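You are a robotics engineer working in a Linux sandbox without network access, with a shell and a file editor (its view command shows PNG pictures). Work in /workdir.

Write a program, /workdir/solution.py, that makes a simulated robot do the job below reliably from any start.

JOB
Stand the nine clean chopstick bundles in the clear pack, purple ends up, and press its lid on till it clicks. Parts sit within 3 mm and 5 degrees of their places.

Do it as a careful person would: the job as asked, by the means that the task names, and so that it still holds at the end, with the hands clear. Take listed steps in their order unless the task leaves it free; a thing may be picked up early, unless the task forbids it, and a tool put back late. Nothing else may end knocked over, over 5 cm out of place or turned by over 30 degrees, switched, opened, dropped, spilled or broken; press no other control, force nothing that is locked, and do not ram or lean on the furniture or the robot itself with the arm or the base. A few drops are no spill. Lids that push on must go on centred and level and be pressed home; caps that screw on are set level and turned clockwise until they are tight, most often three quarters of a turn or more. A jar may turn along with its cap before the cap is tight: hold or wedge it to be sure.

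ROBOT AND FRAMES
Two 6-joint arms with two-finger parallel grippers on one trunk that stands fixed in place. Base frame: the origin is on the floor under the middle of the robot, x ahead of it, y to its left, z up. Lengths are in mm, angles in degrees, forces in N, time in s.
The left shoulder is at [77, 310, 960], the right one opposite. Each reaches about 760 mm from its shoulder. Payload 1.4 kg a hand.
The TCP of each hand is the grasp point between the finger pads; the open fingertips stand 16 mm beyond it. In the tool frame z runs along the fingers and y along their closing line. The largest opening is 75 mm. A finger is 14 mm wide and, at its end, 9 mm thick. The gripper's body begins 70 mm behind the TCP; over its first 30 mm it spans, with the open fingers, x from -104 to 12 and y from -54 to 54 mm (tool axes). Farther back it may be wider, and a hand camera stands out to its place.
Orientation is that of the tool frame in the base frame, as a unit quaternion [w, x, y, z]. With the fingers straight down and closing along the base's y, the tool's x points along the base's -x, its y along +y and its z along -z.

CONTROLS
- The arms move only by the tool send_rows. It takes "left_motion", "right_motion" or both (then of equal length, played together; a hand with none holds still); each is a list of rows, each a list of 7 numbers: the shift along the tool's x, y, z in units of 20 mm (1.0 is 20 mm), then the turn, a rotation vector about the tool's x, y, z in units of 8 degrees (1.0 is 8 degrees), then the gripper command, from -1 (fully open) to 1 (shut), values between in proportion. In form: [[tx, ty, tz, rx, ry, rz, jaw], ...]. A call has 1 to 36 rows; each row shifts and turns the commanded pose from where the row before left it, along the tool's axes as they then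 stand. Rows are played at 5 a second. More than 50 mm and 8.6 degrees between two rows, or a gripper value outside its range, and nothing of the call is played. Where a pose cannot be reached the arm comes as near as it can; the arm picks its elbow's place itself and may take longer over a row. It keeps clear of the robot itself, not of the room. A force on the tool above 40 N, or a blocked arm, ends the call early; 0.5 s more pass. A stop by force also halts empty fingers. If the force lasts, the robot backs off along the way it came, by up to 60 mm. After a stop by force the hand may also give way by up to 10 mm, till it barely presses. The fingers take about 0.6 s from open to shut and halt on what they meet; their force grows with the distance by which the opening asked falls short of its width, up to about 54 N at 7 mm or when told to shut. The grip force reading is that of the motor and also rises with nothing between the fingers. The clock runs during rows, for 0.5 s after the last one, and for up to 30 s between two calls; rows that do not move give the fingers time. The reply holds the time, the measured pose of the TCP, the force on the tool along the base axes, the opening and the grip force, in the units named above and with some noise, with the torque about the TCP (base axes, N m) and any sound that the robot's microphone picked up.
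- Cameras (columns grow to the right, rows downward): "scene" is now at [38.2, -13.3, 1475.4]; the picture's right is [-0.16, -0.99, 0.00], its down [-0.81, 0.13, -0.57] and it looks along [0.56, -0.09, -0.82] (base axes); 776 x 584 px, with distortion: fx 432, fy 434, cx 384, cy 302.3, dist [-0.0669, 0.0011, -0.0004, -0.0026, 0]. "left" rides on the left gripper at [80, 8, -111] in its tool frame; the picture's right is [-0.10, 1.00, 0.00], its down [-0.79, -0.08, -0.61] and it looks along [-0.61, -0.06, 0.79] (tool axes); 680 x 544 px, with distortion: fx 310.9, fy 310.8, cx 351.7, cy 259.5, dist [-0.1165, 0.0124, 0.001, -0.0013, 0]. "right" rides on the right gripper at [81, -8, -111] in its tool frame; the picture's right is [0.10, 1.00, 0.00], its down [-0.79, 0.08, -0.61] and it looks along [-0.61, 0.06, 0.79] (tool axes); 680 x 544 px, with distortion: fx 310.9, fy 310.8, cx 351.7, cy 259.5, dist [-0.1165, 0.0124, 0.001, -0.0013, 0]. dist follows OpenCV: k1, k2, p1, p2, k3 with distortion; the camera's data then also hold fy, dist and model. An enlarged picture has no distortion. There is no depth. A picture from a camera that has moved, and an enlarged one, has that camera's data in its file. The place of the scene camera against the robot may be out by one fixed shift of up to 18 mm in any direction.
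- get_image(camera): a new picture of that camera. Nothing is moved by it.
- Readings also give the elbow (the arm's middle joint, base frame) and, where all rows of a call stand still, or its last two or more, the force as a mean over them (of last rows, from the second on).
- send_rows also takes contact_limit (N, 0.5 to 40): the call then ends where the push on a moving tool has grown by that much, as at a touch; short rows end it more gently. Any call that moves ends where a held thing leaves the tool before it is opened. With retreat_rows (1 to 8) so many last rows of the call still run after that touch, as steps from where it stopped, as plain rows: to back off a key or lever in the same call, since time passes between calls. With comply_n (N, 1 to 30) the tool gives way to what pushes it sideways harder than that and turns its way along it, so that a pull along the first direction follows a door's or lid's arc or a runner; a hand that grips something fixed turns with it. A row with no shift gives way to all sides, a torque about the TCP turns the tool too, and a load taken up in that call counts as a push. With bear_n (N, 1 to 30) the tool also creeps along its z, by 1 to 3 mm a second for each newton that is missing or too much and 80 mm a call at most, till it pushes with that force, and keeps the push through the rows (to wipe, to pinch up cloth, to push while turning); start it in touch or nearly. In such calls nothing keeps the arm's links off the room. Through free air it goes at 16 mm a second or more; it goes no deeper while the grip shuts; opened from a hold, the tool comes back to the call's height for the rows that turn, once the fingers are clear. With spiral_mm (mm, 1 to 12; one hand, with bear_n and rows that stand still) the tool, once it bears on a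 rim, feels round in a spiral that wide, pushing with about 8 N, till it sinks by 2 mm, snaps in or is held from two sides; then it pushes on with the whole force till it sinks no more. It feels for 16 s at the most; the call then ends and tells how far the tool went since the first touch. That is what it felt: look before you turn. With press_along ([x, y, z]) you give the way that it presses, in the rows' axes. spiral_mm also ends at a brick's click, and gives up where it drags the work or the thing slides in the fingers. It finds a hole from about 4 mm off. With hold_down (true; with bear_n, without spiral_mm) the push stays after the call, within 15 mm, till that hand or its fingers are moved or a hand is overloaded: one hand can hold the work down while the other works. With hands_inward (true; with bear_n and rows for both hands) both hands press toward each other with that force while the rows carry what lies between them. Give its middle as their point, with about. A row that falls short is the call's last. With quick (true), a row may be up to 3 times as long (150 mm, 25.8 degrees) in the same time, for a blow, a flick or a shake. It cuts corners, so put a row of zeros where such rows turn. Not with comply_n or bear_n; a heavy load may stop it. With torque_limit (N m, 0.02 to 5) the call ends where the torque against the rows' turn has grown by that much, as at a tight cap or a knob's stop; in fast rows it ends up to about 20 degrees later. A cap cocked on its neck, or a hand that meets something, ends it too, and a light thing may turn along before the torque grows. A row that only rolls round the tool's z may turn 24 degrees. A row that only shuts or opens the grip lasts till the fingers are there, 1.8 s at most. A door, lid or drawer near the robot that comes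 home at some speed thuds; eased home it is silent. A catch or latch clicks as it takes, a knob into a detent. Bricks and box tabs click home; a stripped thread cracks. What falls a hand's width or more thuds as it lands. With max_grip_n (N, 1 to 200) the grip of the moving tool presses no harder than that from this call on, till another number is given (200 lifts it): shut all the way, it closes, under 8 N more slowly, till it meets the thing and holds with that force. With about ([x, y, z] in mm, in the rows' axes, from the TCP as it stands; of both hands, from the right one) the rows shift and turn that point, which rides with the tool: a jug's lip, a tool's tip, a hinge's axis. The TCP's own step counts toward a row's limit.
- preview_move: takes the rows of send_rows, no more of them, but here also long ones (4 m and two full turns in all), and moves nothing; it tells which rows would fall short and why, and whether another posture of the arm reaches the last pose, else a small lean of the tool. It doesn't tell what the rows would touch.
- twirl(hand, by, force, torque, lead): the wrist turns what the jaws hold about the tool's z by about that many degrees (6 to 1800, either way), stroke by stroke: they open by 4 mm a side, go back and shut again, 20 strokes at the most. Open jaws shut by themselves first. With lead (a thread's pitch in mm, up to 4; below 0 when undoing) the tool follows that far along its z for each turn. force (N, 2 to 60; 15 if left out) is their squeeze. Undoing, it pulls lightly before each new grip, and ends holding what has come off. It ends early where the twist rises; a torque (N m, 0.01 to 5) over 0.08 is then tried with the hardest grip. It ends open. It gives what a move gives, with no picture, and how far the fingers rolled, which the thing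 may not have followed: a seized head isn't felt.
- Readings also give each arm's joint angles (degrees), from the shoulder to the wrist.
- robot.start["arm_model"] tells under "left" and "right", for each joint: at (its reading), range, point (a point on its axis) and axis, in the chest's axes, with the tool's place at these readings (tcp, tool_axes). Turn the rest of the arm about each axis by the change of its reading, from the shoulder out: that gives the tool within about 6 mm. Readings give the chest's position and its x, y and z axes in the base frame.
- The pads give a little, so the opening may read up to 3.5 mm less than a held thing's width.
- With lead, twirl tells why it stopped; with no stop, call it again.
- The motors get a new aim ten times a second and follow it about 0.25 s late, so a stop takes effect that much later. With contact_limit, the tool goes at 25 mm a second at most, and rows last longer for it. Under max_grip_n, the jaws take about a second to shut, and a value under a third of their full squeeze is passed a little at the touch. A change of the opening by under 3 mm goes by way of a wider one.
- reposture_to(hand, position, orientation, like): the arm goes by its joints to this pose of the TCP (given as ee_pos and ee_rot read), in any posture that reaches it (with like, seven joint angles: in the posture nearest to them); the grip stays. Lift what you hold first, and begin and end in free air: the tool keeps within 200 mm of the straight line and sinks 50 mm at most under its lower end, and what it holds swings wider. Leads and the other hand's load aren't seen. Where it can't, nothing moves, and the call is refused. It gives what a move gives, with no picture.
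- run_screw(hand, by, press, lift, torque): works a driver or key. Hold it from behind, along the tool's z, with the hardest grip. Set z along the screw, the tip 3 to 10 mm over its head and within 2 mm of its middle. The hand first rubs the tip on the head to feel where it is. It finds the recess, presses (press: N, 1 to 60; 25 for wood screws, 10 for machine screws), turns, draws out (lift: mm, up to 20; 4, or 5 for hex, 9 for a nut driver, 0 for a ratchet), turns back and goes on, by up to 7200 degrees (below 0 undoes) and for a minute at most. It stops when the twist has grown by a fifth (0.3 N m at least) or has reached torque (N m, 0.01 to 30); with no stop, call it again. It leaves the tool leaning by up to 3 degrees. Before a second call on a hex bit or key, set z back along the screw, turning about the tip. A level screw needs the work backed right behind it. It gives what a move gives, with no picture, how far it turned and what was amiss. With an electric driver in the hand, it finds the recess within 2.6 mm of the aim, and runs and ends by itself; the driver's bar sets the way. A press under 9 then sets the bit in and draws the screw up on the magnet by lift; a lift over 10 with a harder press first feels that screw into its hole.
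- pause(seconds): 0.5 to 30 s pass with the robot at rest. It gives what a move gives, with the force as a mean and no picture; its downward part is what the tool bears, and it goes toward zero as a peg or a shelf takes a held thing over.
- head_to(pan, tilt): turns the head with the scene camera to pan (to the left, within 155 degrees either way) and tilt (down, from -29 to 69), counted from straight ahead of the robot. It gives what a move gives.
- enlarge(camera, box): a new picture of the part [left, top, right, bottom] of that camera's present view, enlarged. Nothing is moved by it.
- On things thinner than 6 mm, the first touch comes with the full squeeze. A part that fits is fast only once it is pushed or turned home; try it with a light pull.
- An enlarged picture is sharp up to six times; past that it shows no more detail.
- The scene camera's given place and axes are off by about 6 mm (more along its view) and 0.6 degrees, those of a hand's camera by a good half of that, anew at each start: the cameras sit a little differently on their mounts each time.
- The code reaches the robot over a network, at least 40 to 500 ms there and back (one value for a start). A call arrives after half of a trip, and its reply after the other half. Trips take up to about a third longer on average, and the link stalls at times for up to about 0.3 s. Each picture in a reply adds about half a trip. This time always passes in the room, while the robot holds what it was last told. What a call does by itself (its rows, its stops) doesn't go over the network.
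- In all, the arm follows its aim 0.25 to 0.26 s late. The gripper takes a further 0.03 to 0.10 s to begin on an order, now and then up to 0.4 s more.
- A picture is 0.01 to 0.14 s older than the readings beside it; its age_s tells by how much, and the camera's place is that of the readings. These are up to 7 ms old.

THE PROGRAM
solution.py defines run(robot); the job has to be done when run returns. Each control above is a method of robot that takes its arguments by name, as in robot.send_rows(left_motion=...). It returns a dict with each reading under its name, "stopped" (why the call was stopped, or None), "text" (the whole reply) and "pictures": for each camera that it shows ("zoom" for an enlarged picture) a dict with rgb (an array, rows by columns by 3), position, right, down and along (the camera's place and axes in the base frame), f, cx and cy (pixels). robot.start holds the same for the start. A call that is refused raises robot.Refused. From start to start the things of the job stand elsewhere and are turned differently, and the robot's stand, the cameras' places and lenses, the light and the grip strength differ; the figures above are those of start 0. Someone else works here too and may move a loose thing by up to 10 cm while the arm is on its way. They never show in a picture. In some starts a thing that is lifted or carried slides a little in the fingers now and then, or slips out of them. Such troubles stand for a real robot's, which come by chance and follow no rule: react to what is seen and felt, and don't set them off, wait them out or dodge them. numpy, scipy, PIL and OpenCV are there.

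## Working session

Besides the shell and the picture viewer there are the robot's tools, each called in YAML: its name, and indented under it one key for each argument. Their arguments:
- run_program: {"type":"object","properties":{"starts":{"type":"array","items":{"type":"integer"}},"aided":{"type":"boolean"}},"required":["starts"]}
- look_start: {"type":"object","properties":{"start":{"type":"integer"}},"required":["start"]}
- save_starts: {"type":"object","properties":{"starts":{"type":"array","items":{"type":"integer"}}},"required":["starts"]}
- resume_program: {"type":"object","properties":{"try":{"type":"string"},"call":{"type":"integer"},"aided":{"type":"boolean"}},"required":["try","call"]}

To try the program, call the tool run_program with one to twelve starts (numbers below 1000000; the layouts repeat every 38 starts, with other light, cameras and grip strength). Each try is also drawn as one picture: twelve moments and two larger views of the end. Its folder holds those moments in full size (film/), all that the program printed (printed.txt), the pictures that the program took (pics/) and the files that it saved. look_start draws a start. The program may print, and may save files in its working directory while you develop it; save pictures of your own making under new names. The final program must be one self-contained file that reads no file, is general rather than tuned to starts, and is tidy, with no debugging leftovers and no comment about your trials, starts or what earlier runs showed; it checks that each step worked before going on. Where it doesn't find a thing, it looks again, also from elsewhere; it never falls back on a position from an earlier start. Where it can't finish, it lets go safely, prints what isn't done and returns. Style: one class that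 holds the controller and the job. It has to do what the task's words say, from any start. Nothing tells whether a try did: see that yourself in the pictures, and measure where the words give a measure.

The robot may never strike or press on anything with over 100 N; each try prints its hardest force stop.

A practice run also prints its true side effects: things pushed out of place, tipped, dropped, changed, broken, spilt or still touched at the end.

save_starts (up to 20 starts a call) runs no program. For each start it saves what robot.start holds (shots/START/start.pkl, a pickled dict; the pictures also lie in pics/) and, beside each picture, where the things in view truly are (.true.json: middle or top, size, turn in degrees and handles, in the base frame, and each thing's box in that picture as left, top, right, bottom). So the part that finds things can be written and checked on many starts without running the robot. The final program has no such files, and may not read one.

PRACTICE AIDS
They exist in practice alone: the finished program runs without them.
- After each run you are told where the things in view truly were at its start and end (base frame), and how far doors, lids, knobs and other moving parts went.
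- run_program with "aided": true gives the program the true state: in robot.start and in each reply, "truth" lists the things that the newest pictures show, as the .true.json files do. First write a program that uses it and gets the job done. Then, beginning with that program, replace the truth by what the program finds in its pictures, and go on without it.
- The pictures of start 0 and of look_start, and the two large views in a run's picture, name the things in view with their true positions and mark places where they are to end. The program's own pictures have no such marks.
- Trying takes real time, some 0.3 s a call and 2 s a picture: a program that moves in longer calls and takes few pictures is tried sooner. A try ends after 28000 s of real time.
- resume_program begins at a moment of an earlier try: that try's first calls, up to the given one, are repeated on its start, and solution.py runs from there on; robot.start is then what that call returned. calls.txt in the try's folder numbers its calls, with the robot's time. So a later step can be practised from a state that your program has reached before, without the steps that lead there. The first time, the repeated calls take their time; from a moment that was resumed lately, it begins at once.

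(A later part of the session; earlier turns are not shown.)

```bash
cd /workdir; cat src/b_edges.py src/c_core.py
```

```text
def pack_outlines(eye, held):
    lines = [strokes(a * 44 + b * offset + Z * DIVIDER_TOP, -a * 44 + b * offset + Z * DIVIDER_TOP, b, 18)
             for a, b in ((X, Y), (Y, X)) for offset in (-PITCH / 2, PITCH / 2)]
    return {'grid': ('bright', lines)}


def lid_outlines(eye, held):
    middle, tab, near, far, corners = Z * (LID_HEIGHT + TAB[2]), [], [], [], []
    for a, b in itertools.combinations([X, -X, Y, -Y, Z, -Z], 2):
        if a @ b == 0 and (a @ (eye - middle - a * TAB) > 0) != (b @ (eye - middle - b * TAB) > 0):
            edge, along = middle + (a + b) * TAB, np.cross(a, b) * (TAB - 1.5)
            tab.append(strokes(edge - along, edge + along, a + b, int(norm(along) / 2.5) + 1))
    for out, along in ((X, Y), (-X, Y), (Y, X), (-Y, X)):
        facing = out @ eye > 52
        for height, way in ((0.3, -1), (11.5, 1)):
            if abs(out @ unit(eye - out * 52)) > 0.25:
                (near if facing else far).append(
                    strokes(out * 52 + along * 46 + Z * height, out * 52 - along * 46 + Z * height, Z * way, 12))
        if facing and abs(along @ eye) < out @ eye:
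            corners += [strokes(out * 52 + way * 52 + Z * 2, out * 52 + way * 52 + Z * 10, way, 5)
                        for way in (along, -along) if way @ eye < 52]
    return {'tab': ('purple', tab), 'corners': ('dark', corners), 'near rim': ('dark', near), 'far rim': ('warm', [] if held else far)}


def bundle_outlines(eye, held):
    corners = np.array([[x, y, 0] for x, y in itertools.product((-1, 1), (-1, 1))])
    corners = np.vstack([corners * [10, 13.1, 0], corners * [12.3, 8, 0]])
    bearing = np.cross(unit(corners - eye * [1, 1, 0]), unit(-eye * [1, 1, 0]))[:, 2]
    rims = corners[[bearing.argmin(), bearing.argmax()]]
    face, facing = 10 * np.sign(eye[0]), abs(eye[0]) > 0.8 * abs(eye[1])

    def silhouette(first, last, count):
        return [strokes(rim + Z * first, rim + Z * last, unit(rim - rims.mean(0)), count) for rim in rims]

    def end(way, face):
        return [strokes([face, -9, 120.3 * way], [face, 9, 120.3 * way], Z * way, 8)] * int(facing)

    sides = [strokes([face, 13.1 * way, -114], [face, 13.1 * way, 72], Y * way, 28) for way in (1, -1)
             if facing and eye[1] * way - 13 < 0.03 * abs(eye[0])]
    if not held:
        return {'band': ('purple', silhouette(86, 114, 5)), 'sides': ('bright', sides),
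                'ends': ('bright', end(1, face) + end(-1, face))}
    flank = 12.5 * np.sign(eye[1])
    cuff = [strokes([12.3 * np.sign(eye[0]), -9, 80], [12.3 * np.sign(eye[0]), 9, 80], -Z, 8) if facing
            else strokes([-10, flank, 80], [10, flank, 80], -Z, 8)]
    return {'band': ('purple', silhouette(84, 112, 10)), 'cuff': ('purple', cuff),
            'top': ('purple', end(1, face if eye[2] < HALF_LENGTH else -face)),
            'body': ('warm', silhouette(-112, -10, 24) * int(eye[2] > 300)),
            'foot': ('warm', end(-1, face) * int(eye[2] > 300))}


OUTLINES = {'pack': pack_outlines, 'lid': lid_outlines, 'bundle': bundle_outlines}


def bundle_pattern(strip):
    """A bright bar with dark flanks and ends."""
    body = [strip('bright', 22, (a, 0), (a + 100, 0), 18) for a in (-110, 10)]
    flanks = [strip('bright', 22, (-105, 19 * s), (105, 19 * s), 6) for s in (1, -1)]
    ends = [strip('bright', 22, (126 * s, 0), (134 * s, 0), 12) for s in (1, -1)]
    return np.mean(body, 0) - 0.7 * np.max(flanks, 0) - 0.3 * np.mean(ends, 0)


def pack_pattern(strip):
    """Four thin bright dividers, crossed, behind a wooden bar."""
    lines = []
    for a, b in (np.eye(2), np.eye(2)[::-1]):
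        for offset in (-PITCH / 2, PITCH / 2):
            on, *beside = (strip('bright', DIVIDER_TOP, a * 42 + b * (offset + d), -a * 42 + b * (offset + d), 2)
                           for d in (0, -5, 5))
            lines.append(on - np.max(beside, 0))
    return np.min(lines, 0) + np.mean(lines, 0) + 0.2 * strip('wood', 30, (-58, -55), (-58, 55), 10)


def lid_pattern(strip):
    """A purple plate with nothing purple around it, over a thin dark square."""
    tab = [strip('purple', LID_HEIGHT + up, (12 * s, 0), (25 * s, 0), 2) for up in (6, 29) for s in (1, -1)]
    around = [strip('purple', LID_HEIGHT + 17, (-30, 36 * s), (30, 36 * s), 6) for s in (1, -1)]
    around += [strip('purple', LID_HEIGHT + 17, (48 * s, -20), (48 * s, 20), 6) for s in (1, -1)]
    rim = []
    for a, b in (np.eye(2), np.eye(2)[::-1], -np.eye(2), -np.eye(2)[::-1]):
        on, *beside = (strip('dark', 6, a * 40 + b * d, -a * 40 + b * d, 2) for d in (52, 40, 64))
        rim.append(np.clip(on - np.max(beside, 0), -0.03, 0.15))
    return np.minimum(np.min(tab, 0), 0.5) + 0.3 * np.mean(tab, 0) - np.mean(around, 0) + np.sum(rim, 0)


def tab_grip(heading, dip):
    """The pose, in the lid's frame, of a tool that holds the tab."""
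    return pose(Z * (LID_HEIGHT + 20), pointing(heading, dip))


def lying(place, heading):
    """The pose of a bundle that lies flat on the table, its purple end along the heading."""
    return pose([*place[:2], TABLE + 12.5], turn(Z * heading) @ np.c_[Z, -Y, X])


class Trouble(Exception):
    """A step of the job did not work."""


class Packer:
    """The job, with one joint estimate of where the things are and of how far off the arms and cameras read."""

    def __init__(self, robot):
        self.robot = robot
        self.read, self.opening, self.heard, self.closed = {}, {}, '', False
        self.take(robot.start)
        self.lens = {side: inv(self.read[side]) @ camera_pose(robot.start['pictures'][side]) for side in SIGN}
        self.state, self.cover, self.slot = np.zeros(0), np.zeros((0, 0)), {}
        self.things = {}
        self.random = np.random.default_rng(0)
        self.command = dict(self.read)
        self.jaw = {side: -1.0 for side in SIGN}
        self.restart('scene', [9] * 3 + [0.7] * 3)
        for side in SIGN:
            self.restart(side, [1, 1, 1, 2.5, 2.5, 2.5] + [0.06, 0.06, 0.15, 0.25] + [7] * 3 + [0.9] * 3)
            self.restart(side + ' camera', [2.5] * 3 + [0.3] * 3)
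            self.restart(side + ' play', PLAY)

    # ------------------------------------------------------------------ what is known

    def restart(self, name, spread):
        """Sets a part of the state to zero, with this uncertainty."""
        if name not in self.slot:
            self.slot[name] = np.arange(len(spread)) + len(self.state)
            self.state, self.cover = np.pad(self.state, (0, len(spread))), np.pad(self.cover, (0, len(spread)))
        self.fade(name, spread, 0)

    def fade(self, name, spread, keep):
        """Keeps only a share of what is known of a part of the state."""
        part = self.slot[name]
        self.state[part] *= keep
        self.cover[part] *= keep
        self.cover[:, part] *= keep
        self.cover[part, part] += (1 - keep ** 2) * np.square(spread)

    def doubt(self, name, spread):
        self.cover[self.slot[name], self.slot[name]] += np.square(spread)

    def take(self, reply):
        """Keeps the readings of a reply."""
        self.reply = reply
        self.heard += str(reply.get('heard') or '')
        for side in SIGN:
            axes = Rotation.from_quat(np.roll(reply[side + '_ee_rot'], -1)).as_matrix()
            self.read[side] = pose(reply[side + '_ee_pos'], axes)
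            self.opening[side] = reply[side + '_gripper_width']

    def hand(self, side, read=None):
        """Where the tool truly is at a reading."""
        read = self.read[side] if read is None else read
        q = joints(side, read)[0]
        error = self.state[self.slot[side]]
        sag = np.r_[0, (error[6:10] + SAG) * weight_torques(side, q), 0]
        mount = pose([60, 300 * SIGN[side], 960])
        arm = mount @ nudge(error[10:]) @ inv(mount) @ links(side, q + error[:6] + sag)[0]
        return arm @ inv(links(side, q)[0]) @ read @ nudge(self.state[self.slot[side + ' play']])

    def eye(self, view):
        """Where a view's camera truly is."""
        name = view['camera']
        if name == 'scene':
            error = self.state[self.slot[name]]
            return pose(view['pose'][:3, 3] + error[:3], turn(error[3:]) @ view['pose'][:3, :3])
        return self.hand(name) @ self.lens[name] @ nudge(self.state[self.slot[name + ' camera']])

    def where(self, name):
        thing = self.things[name]
        anchor = self.hand(thing['hand']) if thing['hand'] else thing['anchor']
        return anchor @ nudge(self.state[self.slot[name]]) @ thing['pose']

    def note(self, name, kind, T, spread=(6, 6, 0.3, 0.2, 0.2, 3)):
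        """Records a thing that rests at about this pose."""
        self.things[name] = {'kind': kind, 'hand': None, 'anchor': pose(T[:3, 3]), 'pose': pose(axes=T[:3, :3])}
        self.restart(name, spread)

    def held(self, name):
        """The pose of a held thing in its tool's frame."""
        return nudge(self.state[self.slot[name]]) @ self.things[name]['pose']

    def held_by(self, side):
        return [name for name, thing in self.things.items() if thing['hand'] == side]

    def solids(self, without=()):
        """The things and the arms as boxes."""
        solids = [box(pose(), (-400, 160), (-420, 420), (0, 895)), box(pose(), (-100, 20), (-60, 60), (0, 1400))]
        if 'pack' in self.things:
            solids.append(box(self.where('pack'), (CARDS, CARDS + 300), (-700, 700), (0, 270)))
        for name, thing in self.things.items():
            if name not in without:
                solids += thing_solids(thing['kind'], self.where(name))
        for side in set(SIGN) - set(without):
            solids += hand_solids(self.hand(side), self.opening[side]) + arm_solids(side, self.read[side])
        return solids

    # ------------------------------------------------------------------ seeing

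    def picture(self, camera, around=None):
        """A new view; an enlarged one if points are given that it has to show."""
        if around is None:
            reply = self.robot.get_image(camera=camera)
        else:
            pixels = project(self.whole, self.eye(self.whole), around)
            size = np.array(self.whole['bright'].shape[::-1])
            half = size * np.clip(np.ptp(pixels, axis=0) / size, 1 / 6, 1).max() / 2
            middle = np.clip((pixels.min(0) + pixels.max(0)) / 2, half, size - half)
            reply = self.robot.enlarge(camera=camera, box=[int(v) for v in np.r_[middle - half, middle + half]])
        shot = reply['pictures'][camera if around is None else 'zoom']
        if camera in SIGN:
            self.read[camera] = camera_pose(shot) @ inv(self.lens[camera])
        return dict(layers(np.asarray(shot['rgb'])), camera=camera, pose=camera_pose(shot),
                    focal=[shot['f'], shot.get('fy', shot['f'])], centre=[shot['cx'], shot['cy']],
                    dist=shot.get('dist', np.zeros(4)))

    def linearise(self, function, parts):
        """A pose, and how it shifts and turns about the origin with each number of the state."""
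        T = function()
        slopes = np.zeros((6, len(self.state)))
        for i in np.concatenate([self.slot[part] for part in parts]):
            self.state[i] += 1e-3
            D = function() @ inv(T)
            self.state[i] -= 1e-3
            slopes[:, i] = np.r_[D[:3, 3], D[2, 1], D[0, 2], D[1, 0]] / 1e-3
        return T, slopes

    def sightings(self, views, names):
        """For each view and thing, the points of its edges that should show."""
        def arm(side):
            return [side, side + ' play'] if side in SIGN else []

        poses = {name: self.linearise(lambda: self.where(name), [name] + arm(self.things[name]['hand']))
                 for name in names}
        solids = self.solids(without=names)
        own = {name: thing_solids(self.things[name]['kind'], poses[name][0]) for name in names}
        for view in views:
            camera = view['camera']
            parts = arm(camera) + [camera + ' camera' if camera in SIGN else camera]
            eye, eye_slopes = self.linearise(lambda: self.eye(view), parts)
            for name, (T, slopes) in poses.items():
                others = solids + [solid for other in names if other != name for solid in own[other]]
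                thing = self.things[name]
                for part, (layer, edge) in OUTLINES[thing['kind']](carry(inv(T), eye[:3, 3]), thing['hand']).items():
                    edge = np.vstack(edge + [np.zeros((0, 9))])
                    if not len(edge):
                        continue
                    points = carry(T, edge[:, :3])
                    across = unit(np.cross(points - eye[:3, 3], edge[:, 3:6] @ T[:3, :3].T))
                    across *= np.sign(np.sum(across * (edge[:, 6:] @ T[:3, :3].T), 1, keepdims=True) + 1e-9)
                    shown = np.isfinite(sample(view[layer], project(view, eye, points)))
                    shown &= ~hidden(points, eye[:3, 3], others)
                    if shown.any():
                        yield dict(name=name, part=part, view=view, eye=eye, image=view[layer], is_line=part == 'grid',
                                   points=points[shown], across=across[shown], slopes=slopes - eye_slopes)

    def search(self, views, names, cover):
        """Jumps to the one of many likely states whose outlines fit the views best."""
        steps = self.random.multivariate_normal(np.zeros(len(cover)), cover, 3000, method='eigh')
        score = np.zeros(len(steps))
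        for seen in self.sightings(views, names):
            if not seen['is_line']:
                twist = (steps @ seen['slopes'].T)[:, None]
                points = seen['points'] + twist[..., :3] + np.cross(twist[..., 3:], seen['points'])
                image = cv2.GaussianBlur(seen['image'], (0, 0), 1.5)
                inner, outer = (sample(image, project(seen['view'], seen['eye'], points + seen['across'] * d))
                                for d in (-5, 5))
                score += np.nansum(inner - outer, 1)
        self.state += steps[score.argmax()]

    def measure(self, views, names, reaches=(5, 3, 2, 2), rough=False):
        """Corrects the state by the edges of these things. Gives the share of each one's edges that fits."""
        before, firmness = self.state.copy(), inv(self.cover)
        for share in (1.6, 0.4, 0.1) if rough else ():
            self.search(views, names, self.cover * share)
        for reach in reaches:
            slopes, misses, noise, found, owner = [np.zeros((0, len(before)))], [], [], [], []
            for seen in self.sightings(views, names):
                points, across = seen['points'], seen['across']
                pixel = norm(points - seen['eye'][:3, 3], axis=1) / seen['view']['focal'][0]
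                offsets = np.linspace(-1, 1, 41) * (reach + 1.5 * np.median(pixel))
                profiles = sample(seen['image'], project(
                    seen['view'], seen['eye'], points[:, None] + across[:, None] * offsets[:, None]))
                miss, clear = find_edges(np.nan_to_num(profiles), offsets, np.median(pixel), seen['is_line'])
                slopes.append(np.c_[across, np.cross(points, across)] @ seen['slopes'])
                misses += list(miss)
                noise += list(np.maximum(np.hypot(0.35, 0.35 * pixel), reach / 5))
                found += list(clear & np.isfinite(profiles).all(1))
                owner += [(seen['name'], seen['part'])] * len(points)
            slopes, misses, noise, found = np.vstack(slopes), np.array(misses), np.array(noise), np.array(found, bool)
            step = np.zeros(len(before))
            for _ in range(10):
                weight = 0.2 * found / noise ** 2 / (1 + ((misses - slopes @ step) / noise) ** 2) ** 1.5
                firmer = firmness + slopes.T @ (slopes * weight[:, None])
                step = np.linalg.solve(firmer, slopes.T @ (weight * misses) - firmness @ (self.state - before))
            self.state += step
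        self.cover = inv(firmer)
        fits = found & (np.abs(misses - slopes @ step) < 2 * noise)
        shares = {name: {} for name in names}
        for name, part in set(owner):
            mine = np.array([o == (name, part) for o in owner])
            if mine.sum() >= 6:
                shares[name][part] = fits[mine].mean()
        return shares

    def scan(self, view, score, angles, middle, size):
        """Searches the table for a pattern of strips. Gives its matches, best first, as (score, place, angle)."""
        x, y = np.meshgrid(*[np.arange(-s / 2, s / 2, 2) + m for m, s in zip(middle, size)], indexing='ij')
        eye, flats = self.eye(view), {}

        def strip(layer, height, start, end, width):
            if (layer, height) not in flats:
                points = np.stack([x, y, np.full_like(x, TABLE + height)], -1)
                flats[layer, height] = np.nan_to_num(sample(view[layer], project(view, eye, points)))
            kernel = np.zeros((141, 141), np.uint8)
            ends = [np.int32((turn(Z * angle)[:2, :2] @ p / 2 + 70)[::-1] * 16).tolist() for p in (start, end)]
            cv2.line(kernel, *ends, 255, max(1, width // 2 - 1), cv2.LINE_AA, 4)
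            return cv2.filter2D(flats[layer, height], -1, np.float32(kernel) / kernel.sum())

        best, turned = np.full(x.shape, -np.inf), np.zeros(x.shape)
        for angle in angles:
            value = score(strip)
            turned[value > best] = angle
            best = np.maximum(best, value)
        peaks = np.nonzero(best == ndimage.maximum_filter(best, 15))
        return sorted(zip(best[peaks], np.c_[x[peaks], y[peaks]].tolist(), turned[peaks]), reverse=True)
```

```bash
cd /workdir; cat src/d_move.py src/e_survey.py src/f_pick.py
```

```text
    # ------------------------------------------------------------------ moving

    def aim(self, side, goal):
        """The reading at which the tool truly is at the goal."""
        read = goal
        for _ in range(3):
            read = goal @ inv(self.hand(side, read)) @ read
        return read

    def play(self, paths, **options):
        """Sends each hand's command through its poses."""
        count = max(map(len, paths.values()))
        before = dict(self.read)
        for first in range(0, count, 36):
            motions = {}
            for side, path in paths.items():
                rows = motions[side + '_motion'] = []
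                for T in (path + path[-1:] * count)[first:min(first + 36, count)]:
                    rows.append([*map(float, gap(self.command[side], T) / ([20] * 3 + [8] * 3)), self.jaw[side]])
                    self.command[side] = T
            self.take(self.robot.send_rows(**motions, **options))
            if self.reply['stopped'] or 'out of reach' in self.reply['text']:
                self.command.update({side: self.read[side] for side in paths})
                break
        for side in paths:
            moved = norm(gap(before[side], self.read[side]) / ([200] * 3 + [40] * 3))
            self.fade(side + ' play', PLAY, np.exp(-moved - 0.05))
        if self.reply['stopped'] and 'contact_limit' not in options:
            raise Trouble('a move was stopped: %s' % self.reply['stopped'])

    def shift(self, side, vector, step=10, **options):
        """Moves the command by a vector."""
        count = int(norm(vector) / step) + 1
        self.play({side: [pose(np.multiply(vector, (i + 1) / count)) @ self.command[side] for i in range(count)]}, **options)

    def straight(self, side, goal, step=25, **options):
        """Moves the tool along a straight line, keeping the offset by which the command has to lead it."""
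        start = self.command[side]
        change = gap(start, self.aim(side, goal) @ inv(self.read[side]) @ start)
        count = int(max(norm(change[:3]) / step, norm(change[3:]) / min(step / 3, 7))) + 1
        self.play({side: [start @ nudge(change * (i + 1) / count) for i in range(count)]}, **options)

    def settle(self, side, goal, within=1.5, tries=3):
        for _ in range(tries):
            error = gap(self.hand(side), goal)
            if norm(error[:3]) < within and norm(error[3:]) < within:
                return
            self.straight(side, goal)

    def room(self, side, without=(), opening=None):
        """A function that tells how far this arm and its load keep from all else, with the tool at a pose."""
        load = [name for name in self.held_by(side) if name not in without]
        points = hand_solids(pose(), self.opening[side] if opening is None else opening)
        for name in load:
            points += thing_solids(self.things[name]['kind'], self.held(name))
        points, others = cloud(points), self.solids(without=[side, *load, *without])

        def room(T):
            body = carry(T, points)
            return min(clearance(body, others).min(), clearance(bones(side, T)[:9], others).min() - 50,
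                       body[:, 2].min() - TABLE + 12)
        return room

    def peril(self, places):
        """How badly a thing would land from these places: from high up, near the table's edges or on the pack."""
        x, y, z = np.moveaxis(places - self.where('pack')[:3, 3], -1, 0)
        return z / 150 + np.maximum([(40 - x) / 30, (np.abs(y) - 230) / 40, (170 - np.hypot(x, y)) / 60], 0).sum(0)

    def route(self, side, goal, tries=300):
        """The joint angles that bend the arm's way to a pose so that it is free and short, or None."""
        room, start = self.room(side), self.hand(side)
        first, (last, margin) = joints(side, start)[0], joints(side, goal)
        wanted = min(30, room(start) - 4, room(goal) - 4)
        load = [self.held(name) for name in self.held_by(side)]
        for spread, slack in ((20, 0), (40, 0), (40, 0.2), (60, 0.2), (40, 0.4), (60, 0.4)) if margin > 0 else ():
            ways = np.repeat(np.linspace(first, last, 4)[:, None], tries, 1)
            noise = self.random.normal(size=(2, tries, 6)) * np.linspace(0, spread, tries)[:, None]
            ways[1:3] = np.clip(ways[1:3] + noise, *JOINT_RANGE)
            angles = curve(ways, np.linspace(0, 1, 9))
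            tools = links(side, angles.reshape(-1, 6))[0].reshape(9, tries, 4, 4)
            places = (tools @ (load + [pose()])[0])[..., :3, 3]
            steps = norm(np.diff(places, axis=0), axis=2) + norm(np.diff(angles, axis=0), axis=2)
            costs = np.sum(steps * (1 + len(load) * self.peril((places[1:] + places[:-1]) / 2)), 0)
            for way in ways.swapaxes(0, 1)[costs.argsort()]:
                if all(room(T) > wanted - slack * abs(wanted) for T in self.random.permutation(sweep(side, way))):
                    return way[1:3]
        return None

    def travel(self, side, goal, bends=None):
        """Takes the arm to a pose through free air, and lets it come to rest."""
        bends = self.route(side, goal) if bends is None else bends
        if bends is None:
            raise Trouble('the %s arm finds no free way' % side)
        first, last = (joints(side, T)[0] for T in (self.command[side], self.aim(side, goal)))
        path = sweep(side, [first, *bends, last])
        self.play({side: path + path[-1:] * 2})
        if norm(gap(self.hand(side), goal)[:3]) > 30:
            raise Trouble('the %s arm fell short' % side)

    def grip(self, side, opening, **options):
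        """Sets the fingers' opening; 0 shuts them on what is between them."""
        self.jaw[side] = float(1 - opening / 37.5)
        self.play({side: [self.command[side]] * 3}, **options)

    @staticmethod
    def parking(side):
        return pose([250, 480 * SIGN[side], 1030], pointing(35 * SIGN[side], 70))

    def park(self, side):
        if norm(gap(self.hand(side), self.parking(side))[:3]) > 40:
            self.travel(side, self.parking(side))

    # ------------------------------------------------------------------ finding the things

    def named(self, kind):
        return [name for name, thing in self.things.items() if thing['kind'] == kind]

    def shade(self, views, name, layer, points):
        """A layer's values at those of a thing's points that show in the views."""
        points = carry(self.where(name), points)
        values = np.concatenate([sample(view[layer], project(view, self.eye(view), points[~hidden(
            points, self.eye(view)[:3, 3], self.solids(without=[name]))])) for view in views])
        return values[np.isfinite(values)]

    def find_pack(self):
        self.whole = self.picture('scene')
        for score, place, heading in self.scan(self.whole, pack_pattern, (-6, 0, 6), (450, 0), (500, 800))[:3]:
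            self.note('pack', 'pack', pose([*place, TABLE], turn(Z * heading)), (30, 30, 0.3, 0.1, 0.1, 4))
            zoom = self.picture('scene', carry(self.where('pack'), [[-90, -110, 0], [90, 110, PACK_RIM]]))
            if self.measure([zoom], ['pack'], (8, 5, 3, 2, 2))['pack'].get('grid', 0) > 0.6:
                return
        del self.things['pack']
        raise Trouble('the pack is not found')

    def find_lid(self, view, views):
        """Searches one view for the lid, and measures it in others."""
        pack = self.where('pack')[:2, 3]
        matches = [match for match in self.scan(view, lid_pattern, range(0, 180, 6), pack + [120, 0], (460, 900))
                   if (np.abs(match[1] - pack - [-20, 0]) > [120, 95]).any()]
        for score, place, heading in matches[:5]:
            self.note('lid', 'lid', pose([*place, TABLE], turn(Z * heading)), (6, 6, 0.3, 0.2, 0.2, 5))
            shares = self.measure(views, ['lid'], (8, 5, 3, 2), rough=True)['lid']
            if shares.get('tab', 0) > 0.55:
                return True
            del self.things['lid']
        return False

    def find_bundles(self, views):
        """Finds the bundles that lie on the table, and tells the clean ones from the spoilt."""
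        matches = self.scan(self.whole, bundle_pattern, range(-90, 90, 3), self.where('pack')[:2, 3] + [80, 0], (620, 1200))
        names = []
        for number, (score, place, heading) in enumerate(matches[:16]):
            name = 'bundle %d' % number
            self.note(name, 'bundle', lying(place, heading))
            ends = [np.mean([0, *self.shade([self.whole], name, 'purple', grid(10, (-7, 7), (85 * end, 115 * end)))])
                    for end in (1, -1)]
            del self.things[name]
            if score > 0.15 and abs(ends[0] - ends[1]) > 0.1 and max(ends) > 0.15:
                self.note(name, 'bundle', lying(place, heading + 180 * (ends[1] > ends[0])), (8, 8, 0.3, 0.2, 0.2, 3))
                names.append(name)
        shares = self.measure(views, ['pack'] + names, (8, 5, 3, 2, 2))
        for name in names:
            face = self.shade(views, name, 'dark', grid(11, (-8, 8), (-112, 30)))
            stains = np.mean(face > np.percentile(face, 20) + 0.3) if len(face) else 1
            sides, band = shares[name].get('sides', 0), shares[name].get('band', 0.5)
            if sides < 0.25:
                del self.things[name]
            elif 4 * stains > sides + band / 2 - 0.5:
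                self.things[name]['kind'] = 'spoilt'

    def survey(self):
        """Finds what lies on the table with the scene camera."""
        for name in self.named('bundle') + self.named('spoilt') + self.named('lid'):
            if not self.things[name]['hand']:
                del self.things[name]
        self.whole = self.picture('scene')
        pack = self.where('pack')
        views = [self.picture('scene', carry(pack, [[-110, y - 190, 0], [290, y + 190, 0]])) for y in (-290, 0, 290)]
        self.find_bundles(views)
        self.find_lid(self.whole, [self.picture('scene', carry(pack, [[80, -150, 0], [300, 150, 170]]))])

    # ------------------------------------------------------------------ picking up and handing over

    def resting(self):
        return [name for name, thing in self.things.items() if not thing['hand'] and thing['kind'] in OUTLINES]

    def vantages(self, side, target, headings, dips, distances):
        """Reachable, free tool poses from which the hand's camera sees the target ahead of its fingers."""
        room = self.room(side)
        for distance, heading, dip in itertools.product(distances, headings, dips):
            eye = target - pointing(heading, dip)[:, 2] * distance
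            T = pose(eye, pointing(heading, dip + 14)) @ pose(-self.lens[side][:3, 3])
            if joints(side, T)[1] > 6 and room(T) > 35:
                yield T

    def calibrate(self, side):
        """Learns how far off an arm reads, from its camera's views of the things on the table."""
        target = carry(self.where('pack'), [30, 150 * SIGN[side], 30])
        for headings, dips in (((-15, -30), (65, 55, 45)), ((-70, -55), (50, 40))):
            for T in itertools.islice(self.vantages(side, target, np.multiply(headings, SIGN[side]), dips, (340, 300)), 1):
                self.travel(side, T)
                self.measure([self.picture(side)], self.resting(), (8, 5, 3, 2), rough=True)
        self.park(side)

    def seize(self, side, width, away):
        """Shuts the fingers on something this wide, or else opens them again and backs off."""
        before = self.jaw[side]
        self.grip(side, 0)
        if abs(self.opening[side] - width) > 4.5:
            self.grip(side, 37.5 * (1 - before))
            self.shift(side, away)
            raise Trouble('the %s hand missed' % side)

    def attach(self, name, side, grip):
        """Records that a hand has shut on a thing at about this grip; the pads have centred it."""
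        slip = gap(pose(), inv(self.hand(side)) @ self.where(name) @ grip) * [1, 0, 1, 0, 1, 0]
        self.things[name].update(hand=side, pose=nudge(slip) @ inv(grip))
        self.restart(name, [2, 0.5, 2, 0.4, 2, 0.4])

    def bundle_grip(self, name):
        """The hand, and its pose in the bundle's frame, that takes a lying bundle most easily."""
        T, choices = self.where(name), []
        for side, way, along, tilt, lean in itertools.product(
                SIGN, (1, -1), range(-100, 101, 20), (0, 10, 20, 28, 36), (0, 7, -7, 14, -14)):
            grip = pose([8, 0, along], turn(Z * lean) @ np.c_[way * Z, way * Y, -X] @ turn(Y * -tilt))
            margin = min(joints(side, pose(Z * up) @ T @ grip)[1] for up in (0, 60))
            if margin > 4:
                choices.append((8 * self.passes(side, grip) + abs(along) / 10 + tilt / 5 + abs(lean) + 200 / margin, side, grip))
        rooms = {side: self.room(side, [name, OTHER[side]] + self.named('bundle') + self.named('spoilt'), 38)
                 for side in SIGN}
        for wanted in (16, 8, 3):
            for cost, side, grip in sorted(choices, key=lambda choice: choice[0]):
                if all(rooms[side](pose(Z * up) @ T @ grip) > wanted for up in (0, 30, 60)):
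                    return side, grip
        raise Trouble('no hand reaches a bundle')

    def pick(self, name):
        side, grip = self.bundle_grip(name)
        self.jaw[side] = 0.0
        self.travel(side, pose(Z * 60) @ self.where(name) @ grip)
        self.doubt(name, [2, 2, 0, 0, 0, 1])
        shares = self.measure([self.picture(side)], self.resting())[name]
        if min(shares.values(), default=0) < 0.35:
            raise Trouble('a bundle is not where it was')
        goal = self.where(name) @ grip
        self.straight(side, pose(Z * 30) @ goal, 10)
        self.settle(side, pose(Z * 26) @ goal)
        self.straight(side, goal, 8)
        self.settle(side, goal, 3, 1)
        self.seize(side, 25, Z * 60)
        self.attach(name, side, grip)
        self.straight(side, pose(Z * 60) @ goal)

    def next_grips(self, tool, passes):
        """The other hand's grips that lead, in so many passes, to a grip on the purple end for standing the bundle."""
        if passes == 1:
            grips = [pose(Z * 104, np.c_[-Z, np.cross(way, -Z), way] @ turn(Y * self.tilt)) for way in (Y, -Y)]
        else:
            grips = [pose(Z * along, np.c_[end, np.cross(way, end), way])
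                     for along in (0, -30, 25, -60, -90) for end in (Z, -Z) for way in (X, -X, Y, -Y)]
        for grip in grips:
            if (abs(grip[2, 3] - tool[2, 3]) > 55
                    and clearance(cloud(hand_solids(grip, 60)), hand_solids(tool, 26)).min() > 14
                    and (passes == 1 or next(self.next_grips(grip, passes - 1), None) is not None)):
                yield grip

    def passes(self, side, tool):
        """How often a bundle in this grip has to change hands."""
        return 2 if side == self.filler else 1 if list(self.next_grips(tool, 1)) else 3

    def meeting(self, name, grips):
        """A pose low over the table, and one of the grips, at which one hand can take a thing from the other."""
        giver, pack = self.things[name]['hand'], self.where('pack')
        taker, here = OTHER[giver], self.where(name)
        others = self.solids(without=[name, *SIGN]) + [box(pose(), (0, 999), (-999, 999), (0, TABLE + 30))]
        beside = pack @ pose([0, 92 * SIGN[self.filler], 400], pointing(-82 * SIGN[self.filler], self.tilt))
        postures = {giver: joints(giver, self.hand(giver))[0], taker: joints(taker, beside)[0]}

        def worth(T, grip):
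            tools = {giver: T @ inv(self.held(name)), taker: T @ grip}
            margins = [joints(side, tool @ pose(Z * back))[1] for side, tool in tools.items() for back in (0, -55)]
            left, right = (bones(side, tools[side]) for side in SIGN)
            margins += [(left[:, 8, 1] - right[:, 8, 1] - 170) / 3,
                        (norm(left[:, :9, None] - right[:, None, :9], axis=3).min((1, 2)) - 120) / 3,
                        (clearance(np.hstack([left, right]), others).min(1) - 60) / 2,
                        (clearance(carry(T, np.linspace(Z * -120, Z * 120, 7)), others).min(1) - 35) / 2]
            way = norm(T[:, :3, 3] - here[:3, 3], axis=1) + norm(T[:, :3, 3] - beside[:3, 3] + Z * 105, axis=1)
            for side in {giver, self.filler}:
                way += norm(joints(side, tools[side])[0] - postures[side], axis=1) * 2
            return np.minimum(np.min(margins, 0), 15) - self.peril(T[:, :3, 3]) - way / 100

        results = []
        for grip in grips:
            places = pack[:3, 3] + self.random.uniform([-40, -240, 120], [120, 240, 450], (2000, 3))
            poses = pose(places, Rotation.random(2000, random_state=self.random).as_matrix())
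            for spread in np.linspace(1.5, 0.2, 12):
                best = poses[worth(poses, grip).argsort()[-8:]]
                changes = nudge(self.random.normal(size=(160, 6)) * [18, 18, 18, 7, 7, 7] * spread)
                poses = np.vstack([best, np.repeat(best, 20, 0) @ changes])
            results.append((worth(best, grip)[-1], best[-1], grip))
        value, T, grip = max(results, key=lambda result: result[0])
        self.debug.append(('meet', round(value), (T[:3, 3] - pack[:3, 3]).round(), T[:3, 2]))
        return T, grip

    def find_in_hand(self, name, views):
        """Measures how a held thing sits in the fingers."""
        self.doubt(name, [3, 0, 3, 0, 2.5, 0])
        return self.measure(views, [name], (6, 4, 3, 2), rough=True)[name]

    def hand_over(self, name):
        """Passes a bundle to the other hand."""
        giver = self.things[name]['hand']
        taker = OTHER[giver]
        tool = inv(self.held(name))
        grips = list(itertools.islice(self.next_grips(tool, self.passes(giver, tool)), 8))
        if not grips:
            raise Trouble('the other hand finds no grip')
        T, grip = self.meeting(name, grips)
        self.travel(giver, T @ tool)
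        zoom = self.picture('scene', carry(self.where(name), grid((-30, 30), (-30, 30), (60, 140))))
        self.jaw[taker] = -0.6
        self.travel(taker, self.where(name) @ grip @ pose(Z * -55))
        self.find_in_hand(name, [self.picture(taker), zoom])
        goal = self.where(name) @ grip
        self.straight(taker, goal, 12)
        self.settle(taker, goal, 3)
        self.seize(taker, 25, goal[:3, 2] * -55)
        self.grip(giver, 55)
        self.attach(name, taker, grip)
        self.things[name]['ready'] = grip[2, 3] > 100
        self.straight(giver, self.hand(giver) @ pose(Z * -55))
        self.park(giver)
```

```bash
cd /workdir; cat src/g_fill.py src/h_lid.py src/i_work.py
```

```text
    # ------------------------------------------------------------------ filling the pack

    def choose_filler(self):
        """Chooses the hand that best reaches over the pack from its side, and how far its fingers dip."""
        def margin(choice):
            side, tilt = choice
            places = itertools.product((-PITCH, PITCH), (-PITCH * SIGN[side], 95 * SIGN[side]), (265, 390))
            return min(joints(side, self.where('pack') @ pose(place, pointing(-90 * SIGN[side], tilt)))[1]
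                       for place in places) + tilt

        self.filler, self.tilt = max(itertools.product(SIGN, (2, 5, 8)), key=margin)

    def upright(self, name, place, swing=0):
        """The tool's pose when its bundle stands with its foot at a place in the pack's frame."""
        side = SIGN[self.filler]
        facing = turn(Z * (180 * (self.held(name)[2, 1] * side > 0) + swing * side))
        return self.where('pack') @ pose(place + Z * HALF_LENGTH, facing) @ inv(self.held(name))

    def foot(self, name):
        """Where a bundle's white end is, in the pack's frame."""
        return carry(inv(self.where('pack')) @ self.where(name), Z * -HALF_LENGTH)

    def steer(self, name, place, sink):
        """Moves a held bundle's foot toward a place over the pack, and down."""
        self.shift(self.filler, self.where('pack')[:3, :3] @ [*0.8 * (place - self.foot(name)[:2]), -sink], 3)

    def next_cell(self):
        """The rows are filled from the back, each from the side away from the filling hand."""
        row, column = divmod(len(self.named('standing')), 3)
        return PITCH * np.array([1 - row, (column - 1) * SIGN[self.filler]])

    def stands(self):
        """Whether the next cell shows a purple end at the height of a standing bundle."""
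        T = self.where('pack') @ pose([*self.next_cell(), PACK_FLOOR + HALF_LENGTH])
        view = self.picture('scene', carry(T, [[-30, -30, 20], [30, 30, 140]]))
        band, body = (np.nanmean(sample(view['purple'], project(view, self.eye(view), carry(T, grid(-12, (-8, 8), span)))))
                      for span in ((88, 110), (56, 70)))
        self.debug.append(('stands', band, body))
        return band > 0.2 and band > 2 * body

    def count_cell(self):
        place = [*self.next_cell(), PACK_FLOOR + HALF_LENGTH]
        self.note('cell %d' % len(self.named('standing')), 'standing', self.where('pack') @ pose(place))

    def stand(self, name):
        """Stands the bundle that the filling hand holds in the next cell."""
        side, cell = self.filler, self.next_cell()
        free = np.array([-1, SIGN[side]])
        beside = np.array([cell[0] - 6, 92 * SIGN[side], PACK_RIM + 26])
        self.travel(side, self.upright(name, beside, 8))
        for offset in [(0, 0), (0, 0), (0, 3), (3, 0), (0, -3), (-3, 0), (3, 4), (-3, -4), (-3, 4), (3, -4)]:
            zoom = self.picture('scene', carry(self.where(name), [Z * -150, Z * 140]))
            shares = self.find_in_hand(name, [self.picture(side), zoom])
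            if max(shares.get('body', 0), shares.get('cuff', 0)) < 0.4:
                raise Trouble('the bundle is not seen in the hand')
            place = cell + free * offset
            self.straight(side, self.upright(name, [*cell + 5 * free, PACK_RIM + 26]), 12)
            for _ in range(12):
                height = self.foot(name)[2]
                if height < DIVIDER_TOP + 8:
                    break
                self.steer(name, place - 2.5 * np.sign(cell) * (height > PACK_RIM - 2), 5)
            self.debug.append(('foot', self.foot(name) - [*cell, 0]))
            self.steer(name, place, 26)
            self.debug.append(('foot', self.foot(name) - [*cell, 0]))
            if self.foot(name)[2] < DIVIDER_TOP - 7:
                break
            self.shift(side, Z * (PACK_RIM + 55 - self.foot(name)[2]))
            self.straight(side, self.upright(name, beside, 8), 12)
        else:
            raise Trouble('the bundle does not go into its cell')
        self.straight(side, self.upright(name, [*cell, 62]), 8)
        self.steer(name, cell, self.foot(name)[2] - 46)
        self.debug.append(('deep', self.foot(name) - [*cell, 0]))
        self.grip(side, 45)
        del self.things[name]
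        self.straight(side, pose(Z * 40) @ self.hand(side) @ pose(Z * -30))
        self.count_cell()
        self.park(side)
        del self.things[self.named('standing')[-1]]
        if not self.stands():
            raise Trouble('the bundle does not stand in its cell')
        self.count_cell()

    def fill(self):
        """Takes the next step with the next bundle."""
        held = [name for side in SIGN for name in self.held_by(side)]
        if not held:
            if not self.named('bundle'):
                raise Trouble('no clean bundle is found')
            middle = carry(self.where('pack'), Y * 25 * SIGN[self.filler])
            self.pick(min(self.named('bundle'), key=lambda name: abs(self.where(name)[1, 3] - middle[1])))
        elif self.held_by(self.filler) and self.things[held[0]].get('ready'):
            self.stand(held[0])
        else:
            self.hand_over(held[0])

    # ------------------------------------------------------------------ closing the pack

    def over_pack(self, height, aside=0):
        """The lid's pose at a height over the pack, its tab across the rows and its x away from the filling hand."""
        side = SIGN[self.filler]
        return self.where('pack') @ pose([0, aside * side, height], turn(Z * (aside / 7 - 90) * side))

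    def closing_dips(self):
        """How far the fingers that hold the tab may dip, if they are to put the lid on."""
        return [dip for dip in (2, 8, 15, 25, 35) if all(
            joints(self.filler, self.over_pack(*place) @ tab_grip(0, dip))[1] > 6
            for place in ((LID_SEAT - 15, 0), (280, 0), (280, 125)))]

    def lid_grips(self, T):
        """The ways to take the lid at a pose, best first, as (cost, hand, twist, grip, opening, fit for closing)."""
        choices, dips = [], self.closing_dips()
        for side, heading, dip, twist in itertools.product(
                SIGN, (0, 90, 180, 270), (2, 8, 15, 25, 35, 50, 65, 80), (0, 10, -10, 20, -20, 30, -30)):
            by_ends, grip = heading % 180 > 0, tab_grip(heading, dip)
            margin = min(joints(side, T @ pose(Z * up, turn(Z * twist)) @ grip)[1] for up in (0, 50))
            if margin > 4 and not (by_ends and abs(twist) > 10):
                closes = side == self.filler and not by_ends and dip in dips
                cost = 60 * (not closes) + 20 * by_ends + abs(twist) + 150 / margin + abs(dip - 12) / 5
                choices.append((cost, side, twist, grip, 75 if by_ends else 36 + abs(twist), closes))
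        return sorted(choices, key=lambda choice: choice[0])

    def lid_grip(self, T):
        """The best of those ways that has room."""
        choices = self.lid_grips(T)
        rooms = {(side, opening): self.room(side, ['lid', OTHER[side]], opening)
                 for side, opening in {(choice[1], choice[4]) for choice in choices}}
        for wanted in (18, 8):
            for cost, side, twist, grip, opening, closes in choices:
                tool = T @ pose(axes=turn(Z * twist)) @ grip
                if all(rooms[side, opening](pose(Z * up) @ tool) > wanted for up in (0, 50)):
                    return side, twist, grip, opening, closes
        raise Trouble('no hand reaches the lid')

    def look_at_lid(self):
        """Measures the lid from the sides with the hands' cameras, and searches for it if it is not there."""
        for side, heading in itertools.product((self.filler, OTHER[self.filler]), (-60, -35)):
            target = carry(self.where('lid'), Z * 90) if 'lid' in self.things else carry(self.where('pack'), [170, 0, 90])
            for T in itertools.islice(self.vantages(side, target, np.add(heading, (0, 10, -10)) * SIGN[side], (30, 40, 50), (330, 380, 280)), 1):
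                self.travel(side, T)
                view = self.picture(side)
                if 'lid' in self.things:
                    self.doubt('lid', [3, 3, 0, 0, 0, 2])
                    shares = self.measure([view], ['lid'], rough=True)['lid']
                    if shares.get('tab', 0) > 0.55 and max(shares.get('near rim', 0), shares.get('far rim', 0)) > 0.4:
                        return
                    del self.things['lid']
                if self.find_lid(view, [view]):
                    return
            if heading == -35:
                self.park(side)
        raise Trouble('the lid is not found')

    def pick_lid(self):
        self.look_at_lid()
        side, twist, grip, opening, closes = self.lid_grip(self.where('lid'))
        self.park(OTHER[side])
        twisted = pose(axes=turn(Z * twist)) @ grip
        self.jaw[side] = 1 - opening / 37.5
        self.travel(side, pose(Z * 50) @ self.where('lid') @ twisted)
        self.doubt('lid', [1.5, 1.5, 0, 0, 0, 1])
        if self.measure([self.picture(side)], ['lid'])['lid'].get('tab', 1) < 0.35:
            raise Trouble('the lid is not where it was')
        goal = self.where('lid') @ twisted
        self.straight(side, pose(Z * 32) @ goal, 6)
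        self.straight(side, pose(Z * 12) @ goal, 4)
        self.straight(side, goal, 3)
        self.settle(side, goal, 3, 1)
        self.seize(side, 2 * TAB[0] if opening == 75 else 2 * TAB[1], Z * 50)
        self.attach('lid', side, grip)
        self.things['lid']['ready'] = closes
        self.shift(side, Z * 45)

    def set_down(self, name, poses, worth=lambda T: 0, fit=lambda T: True):
        """Puts a held thing on the table at the best of these poses that is free and within reach."""
        side, here = self.things[name]['hand'], self.where(name)
        grip, room = inv(self.held(name)), self.room(side, [OTHER[side]])
        choices = []
        for T in poses:
            margin = min(joints(side, pose(Z * up) @ T @ grip)[1] for up in (0, 50))
            if margin > 5:
                choices.append((min(margin, 20) + worth(T) - norm((T - here)[:2, 3]) / 25, T))
        for value, T in sorted(choices, key=lambda choice: -choice[0]):
            if all(room(pose(Z * up) @ T @ grip) > 10 + up / 4 for up in (2, 50)) and fit(T):
                bends = self.route(side, pose(Z * 45) @ T @ grip, 20)
                if bends is not None:
                    break
        else:
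            raise Trouble('there is no room to put it down')
        self.travel(side, pose(Z * 45) @ T @ grip, bends)
        self.straight(side, pose(Z * 12) @ T @ grip, 8)
        self.straight(side, pose(Z * -3) @ T @ grip, 4)
        self.grip(side, min(self.opening[side] + 25, 75))
        self.note(name, self.things[name]['kind'], T, (4, 4, 0.3, 0.2, 0.2, 3))
        self.shift(side, Z * 60)

    def table_places(self):
        return [carry(self.where('pack'), [x, y, 0]) for x in range(0, 220, 35) for y in range(-270, 271, 30)]

    def move_lid(self):
        """Stands the lid where the filling hand can take it for closing."""
        dips, side = self.closing_dips(), self.filler
        room = self.room(side, ['lid', *SIGN], 60)

        def tools(T):
            for heading, dip, twist in itertools.product((0, 180), dips[:2], (0, 15, -15, 28, -28)):
                tool = T @ tab_grip(heading + twist, dip)
                if tool[1, 2] * SIGN[side] < 0:
                    yield min(20, joints(side, tool)[1] - 6) - abs(twist) / 5, tool

        def fit(T):
            return any(ease > -5 and joints(side, tool)[1] > 6 and room(tool) > 18 for ease, tool in tools(T))

        poses = [pose(place, turn(Z * heading)) for place in self.table_places() for heading in range(0, 360, 15)
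                 if 35 < -heading * SIGN[side] % 180 < 125]
        self.set_down('lid', poses, lambda T: 2 * max((ease for ease, tool in tools(T)), default=-99), fit)
        self.park(OTHER[side])

    def lid_over_pack(self):
        """Where the middle of the lid's rim is, in the pack's frame."""
        return (inv(self.where('pack')) @ self.where('lid'))[:3, 3]

    def lid_view(self):
        corners = list(itertools.product((-62, 62), (-62, 62), (-12, 175)))
        return self.picture('scene', carry(self.where('lid'), corners))

    def lid_tool(self, height, aside=0):
        """The filling hand's pose when its lid is at a place over the pack."""
        flip = turn(Z * 180 * (self.held('lid')[2, 0] < 0))
        return self.over_pack(height, aside) @ pose(axes=flip) @ inv(self.held('lid'))

    def sink_lid(self, height, offset):
        """Lowers the lid's rim to a height, upright and over a place. Tells whether nothing stopped it."""
        side, lowest, idle = self.filler, np.inf, 0
        while True:
            rim = self.lid_over_pack()[2]
            self.debug.append(('rim', self.lid_over_pack(), gap(self.hand(side), self.lid_tool(rim))[3:], idle))
            if rim < lowest - 3:
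                lowest, idle = rim, 0
            if rim < height or idle >= 20:
                return rim < height
            sink = 20 if PACK_RIM + 45 < rim < 240 and not idle else 5
            lid, aimed = self.where('lid'), pose([*offset, 0]) @ self.lid_tool(rim) @ self.held('lid')
            goal = pose(Z * -sink) @ lid @ nudge(gap(lid, aimed) * ([0.8] * 3 + [0.4] * 3))
            self.straight(side, goal @ inv(self.held('lid')), 3)
            idle += sink

    def put_lid_on(self):
        """Slides the held lid over the bundles and onto the pack's neck."""
        side = self.filler
        for offset in [(0, 0), (0, 0), (-2, 0), (0, -2), (2, 0), (0, 2), (-3, -3), (3, 3), (3, -3), (-3, 3)]:
            rim = self.lid_over_pack()
            if norm(rim[:2]) > 25 or rim[2] > 200:
                self.travel(side, self.lid_tool(285, 125))
                if self.find_in_hand('lid', [self.picture(side), self.lid_view()]).get('near rim', 0) < 0.5:
                    raise Trouble('the lid is not seen in the hand')
                self.straight(side, self.lid_tool(285), 12)
                if not self.sink_lid(PACK_RIM + 16, offset):
                    self.shift(side, Z * (315 - self.lid_over_pack()[2]), 6)
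                    continue
            self.doubt('lid', [1.5, 0.5, 1.5, 0.5, 1.5, 0.5])
            self.measure([self.lid_view()], ['lid'])
            self.sink_lid(LID_SEAT + 4, offset)
            if self.lid_over_pack()[2] < PACK_RIM - 10:
                return
            self.shift(side, Z * (PACK_RIM + 48 - self.lid_over_pack()[2]), 6)
        raise Trouble('the lid does not go onto the pack')

    def press_lid(self):
        """Presses the lid down, level and step by step harder, till it clicks; then eases off and lets go."""
        side = self.filler
        way, level, idle = [self.command[side]], self.hand(side), self.reply[side + '_wrist_force'][2]
        self.heard, clicks = '', []
        while sum(clicks) < 2 and len(way) < 20 and self.reply[side + '_wrist_force'][2] - idle < 28:
            level[2, 3] = self.hand(side)[2, 3] - 11
            self.straight(side, level, 4)
            way.append(self.command[side])
            clicks.append('snap' in self.heard or 'click' in self.heard)
            self.debug.append(('press', gap(level, self.hand(side)), np.array(self.reply[side + '_wrist_force']), self.heard))
        self.play({side: way[::-1]})
        self.grip(side, 34)
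        self.note('lid', 'lid', self.over_pack(LID_SEAT), (0.7, 0.7, 3, 1, 1, 1))
        self.straight(side, pose(Z * 50) @ self.hand(side) @ pose(Z * -20))
        self.park(side)
        shares = self.measure([self.lid_view()], ['lid'])['lid']
        self.debug.append(('seat', gap(self.over_pack(LID_SEAT), self.where('lid'))))
        self.closed = any(clicks) and shares.get('near rim', 0) > 0.5 and self.lid_over_pack()[2] < LID_SEAT + 5
        if not self.closed:
            raise Trouble('the lid is not home')

    def close(self):
        """Takes the next step with the lid."""
        if not any(map(self.held_by, SIGN)):
            self.pick_lid()
        elif self.things['lid']['ready']:
            self.put_lid_on()
            self.press_lid()
        else:
            self.move_lid()

    # ------------------------------------------------------------------ the whole job

    def prepare(self):
        """Clears the scene camera's view, finds the things and learns how far off the arms read."""
        self.play({side: sweep(side, [joints(side, T)[0] for T in (self.command[side], self.parking(side))])
                   for side in SIGN})
        self.take(self.robot.head_to(pan=-5, tilt=58))
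        self.find_pack()
        self.survey()
        self.choose_filler()
        for side in SIGN:
            self.calibrate(side)

    def recover(self):
        """Forgets what has left the fingers, takes the free hands away and looks afresh."""
        for side in SIGN:
            for name in self.held_by(side):
                if self.things[name]['kind'] == 'bundle' and abs(self.opening[side] - 25) > 6:
                    del self.things[name]
        for side in SIGN:
            if not self.held_by(side):
                if self.room(side)(self.hand(side)) < 15:
                    self.grip(side, max(self.opening[side], 40))
                    self.straight(side, pose(Z * 25) @ self.hand(side) @ pose(Z * -40))
                self.park(side)
        if not any(map(self.held_by, SIGN)):
            self.survey()
            while len(self.named('standing')) < 9 and self.stands():
                self.count_cell()

    def work(self):
        self.prepare()
        setbacks = 0
        while not self.closed and setbacks < 8:
            try:
                self.fill() if len(self.named('standing')) < 9 else self.close()
            except Trouble as trouble:
                print('Setback: %s.' % trouble)
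                self.debug.append(('TROUBLE', str(trouble)))
                setbacks += 1
                self.recover()
```

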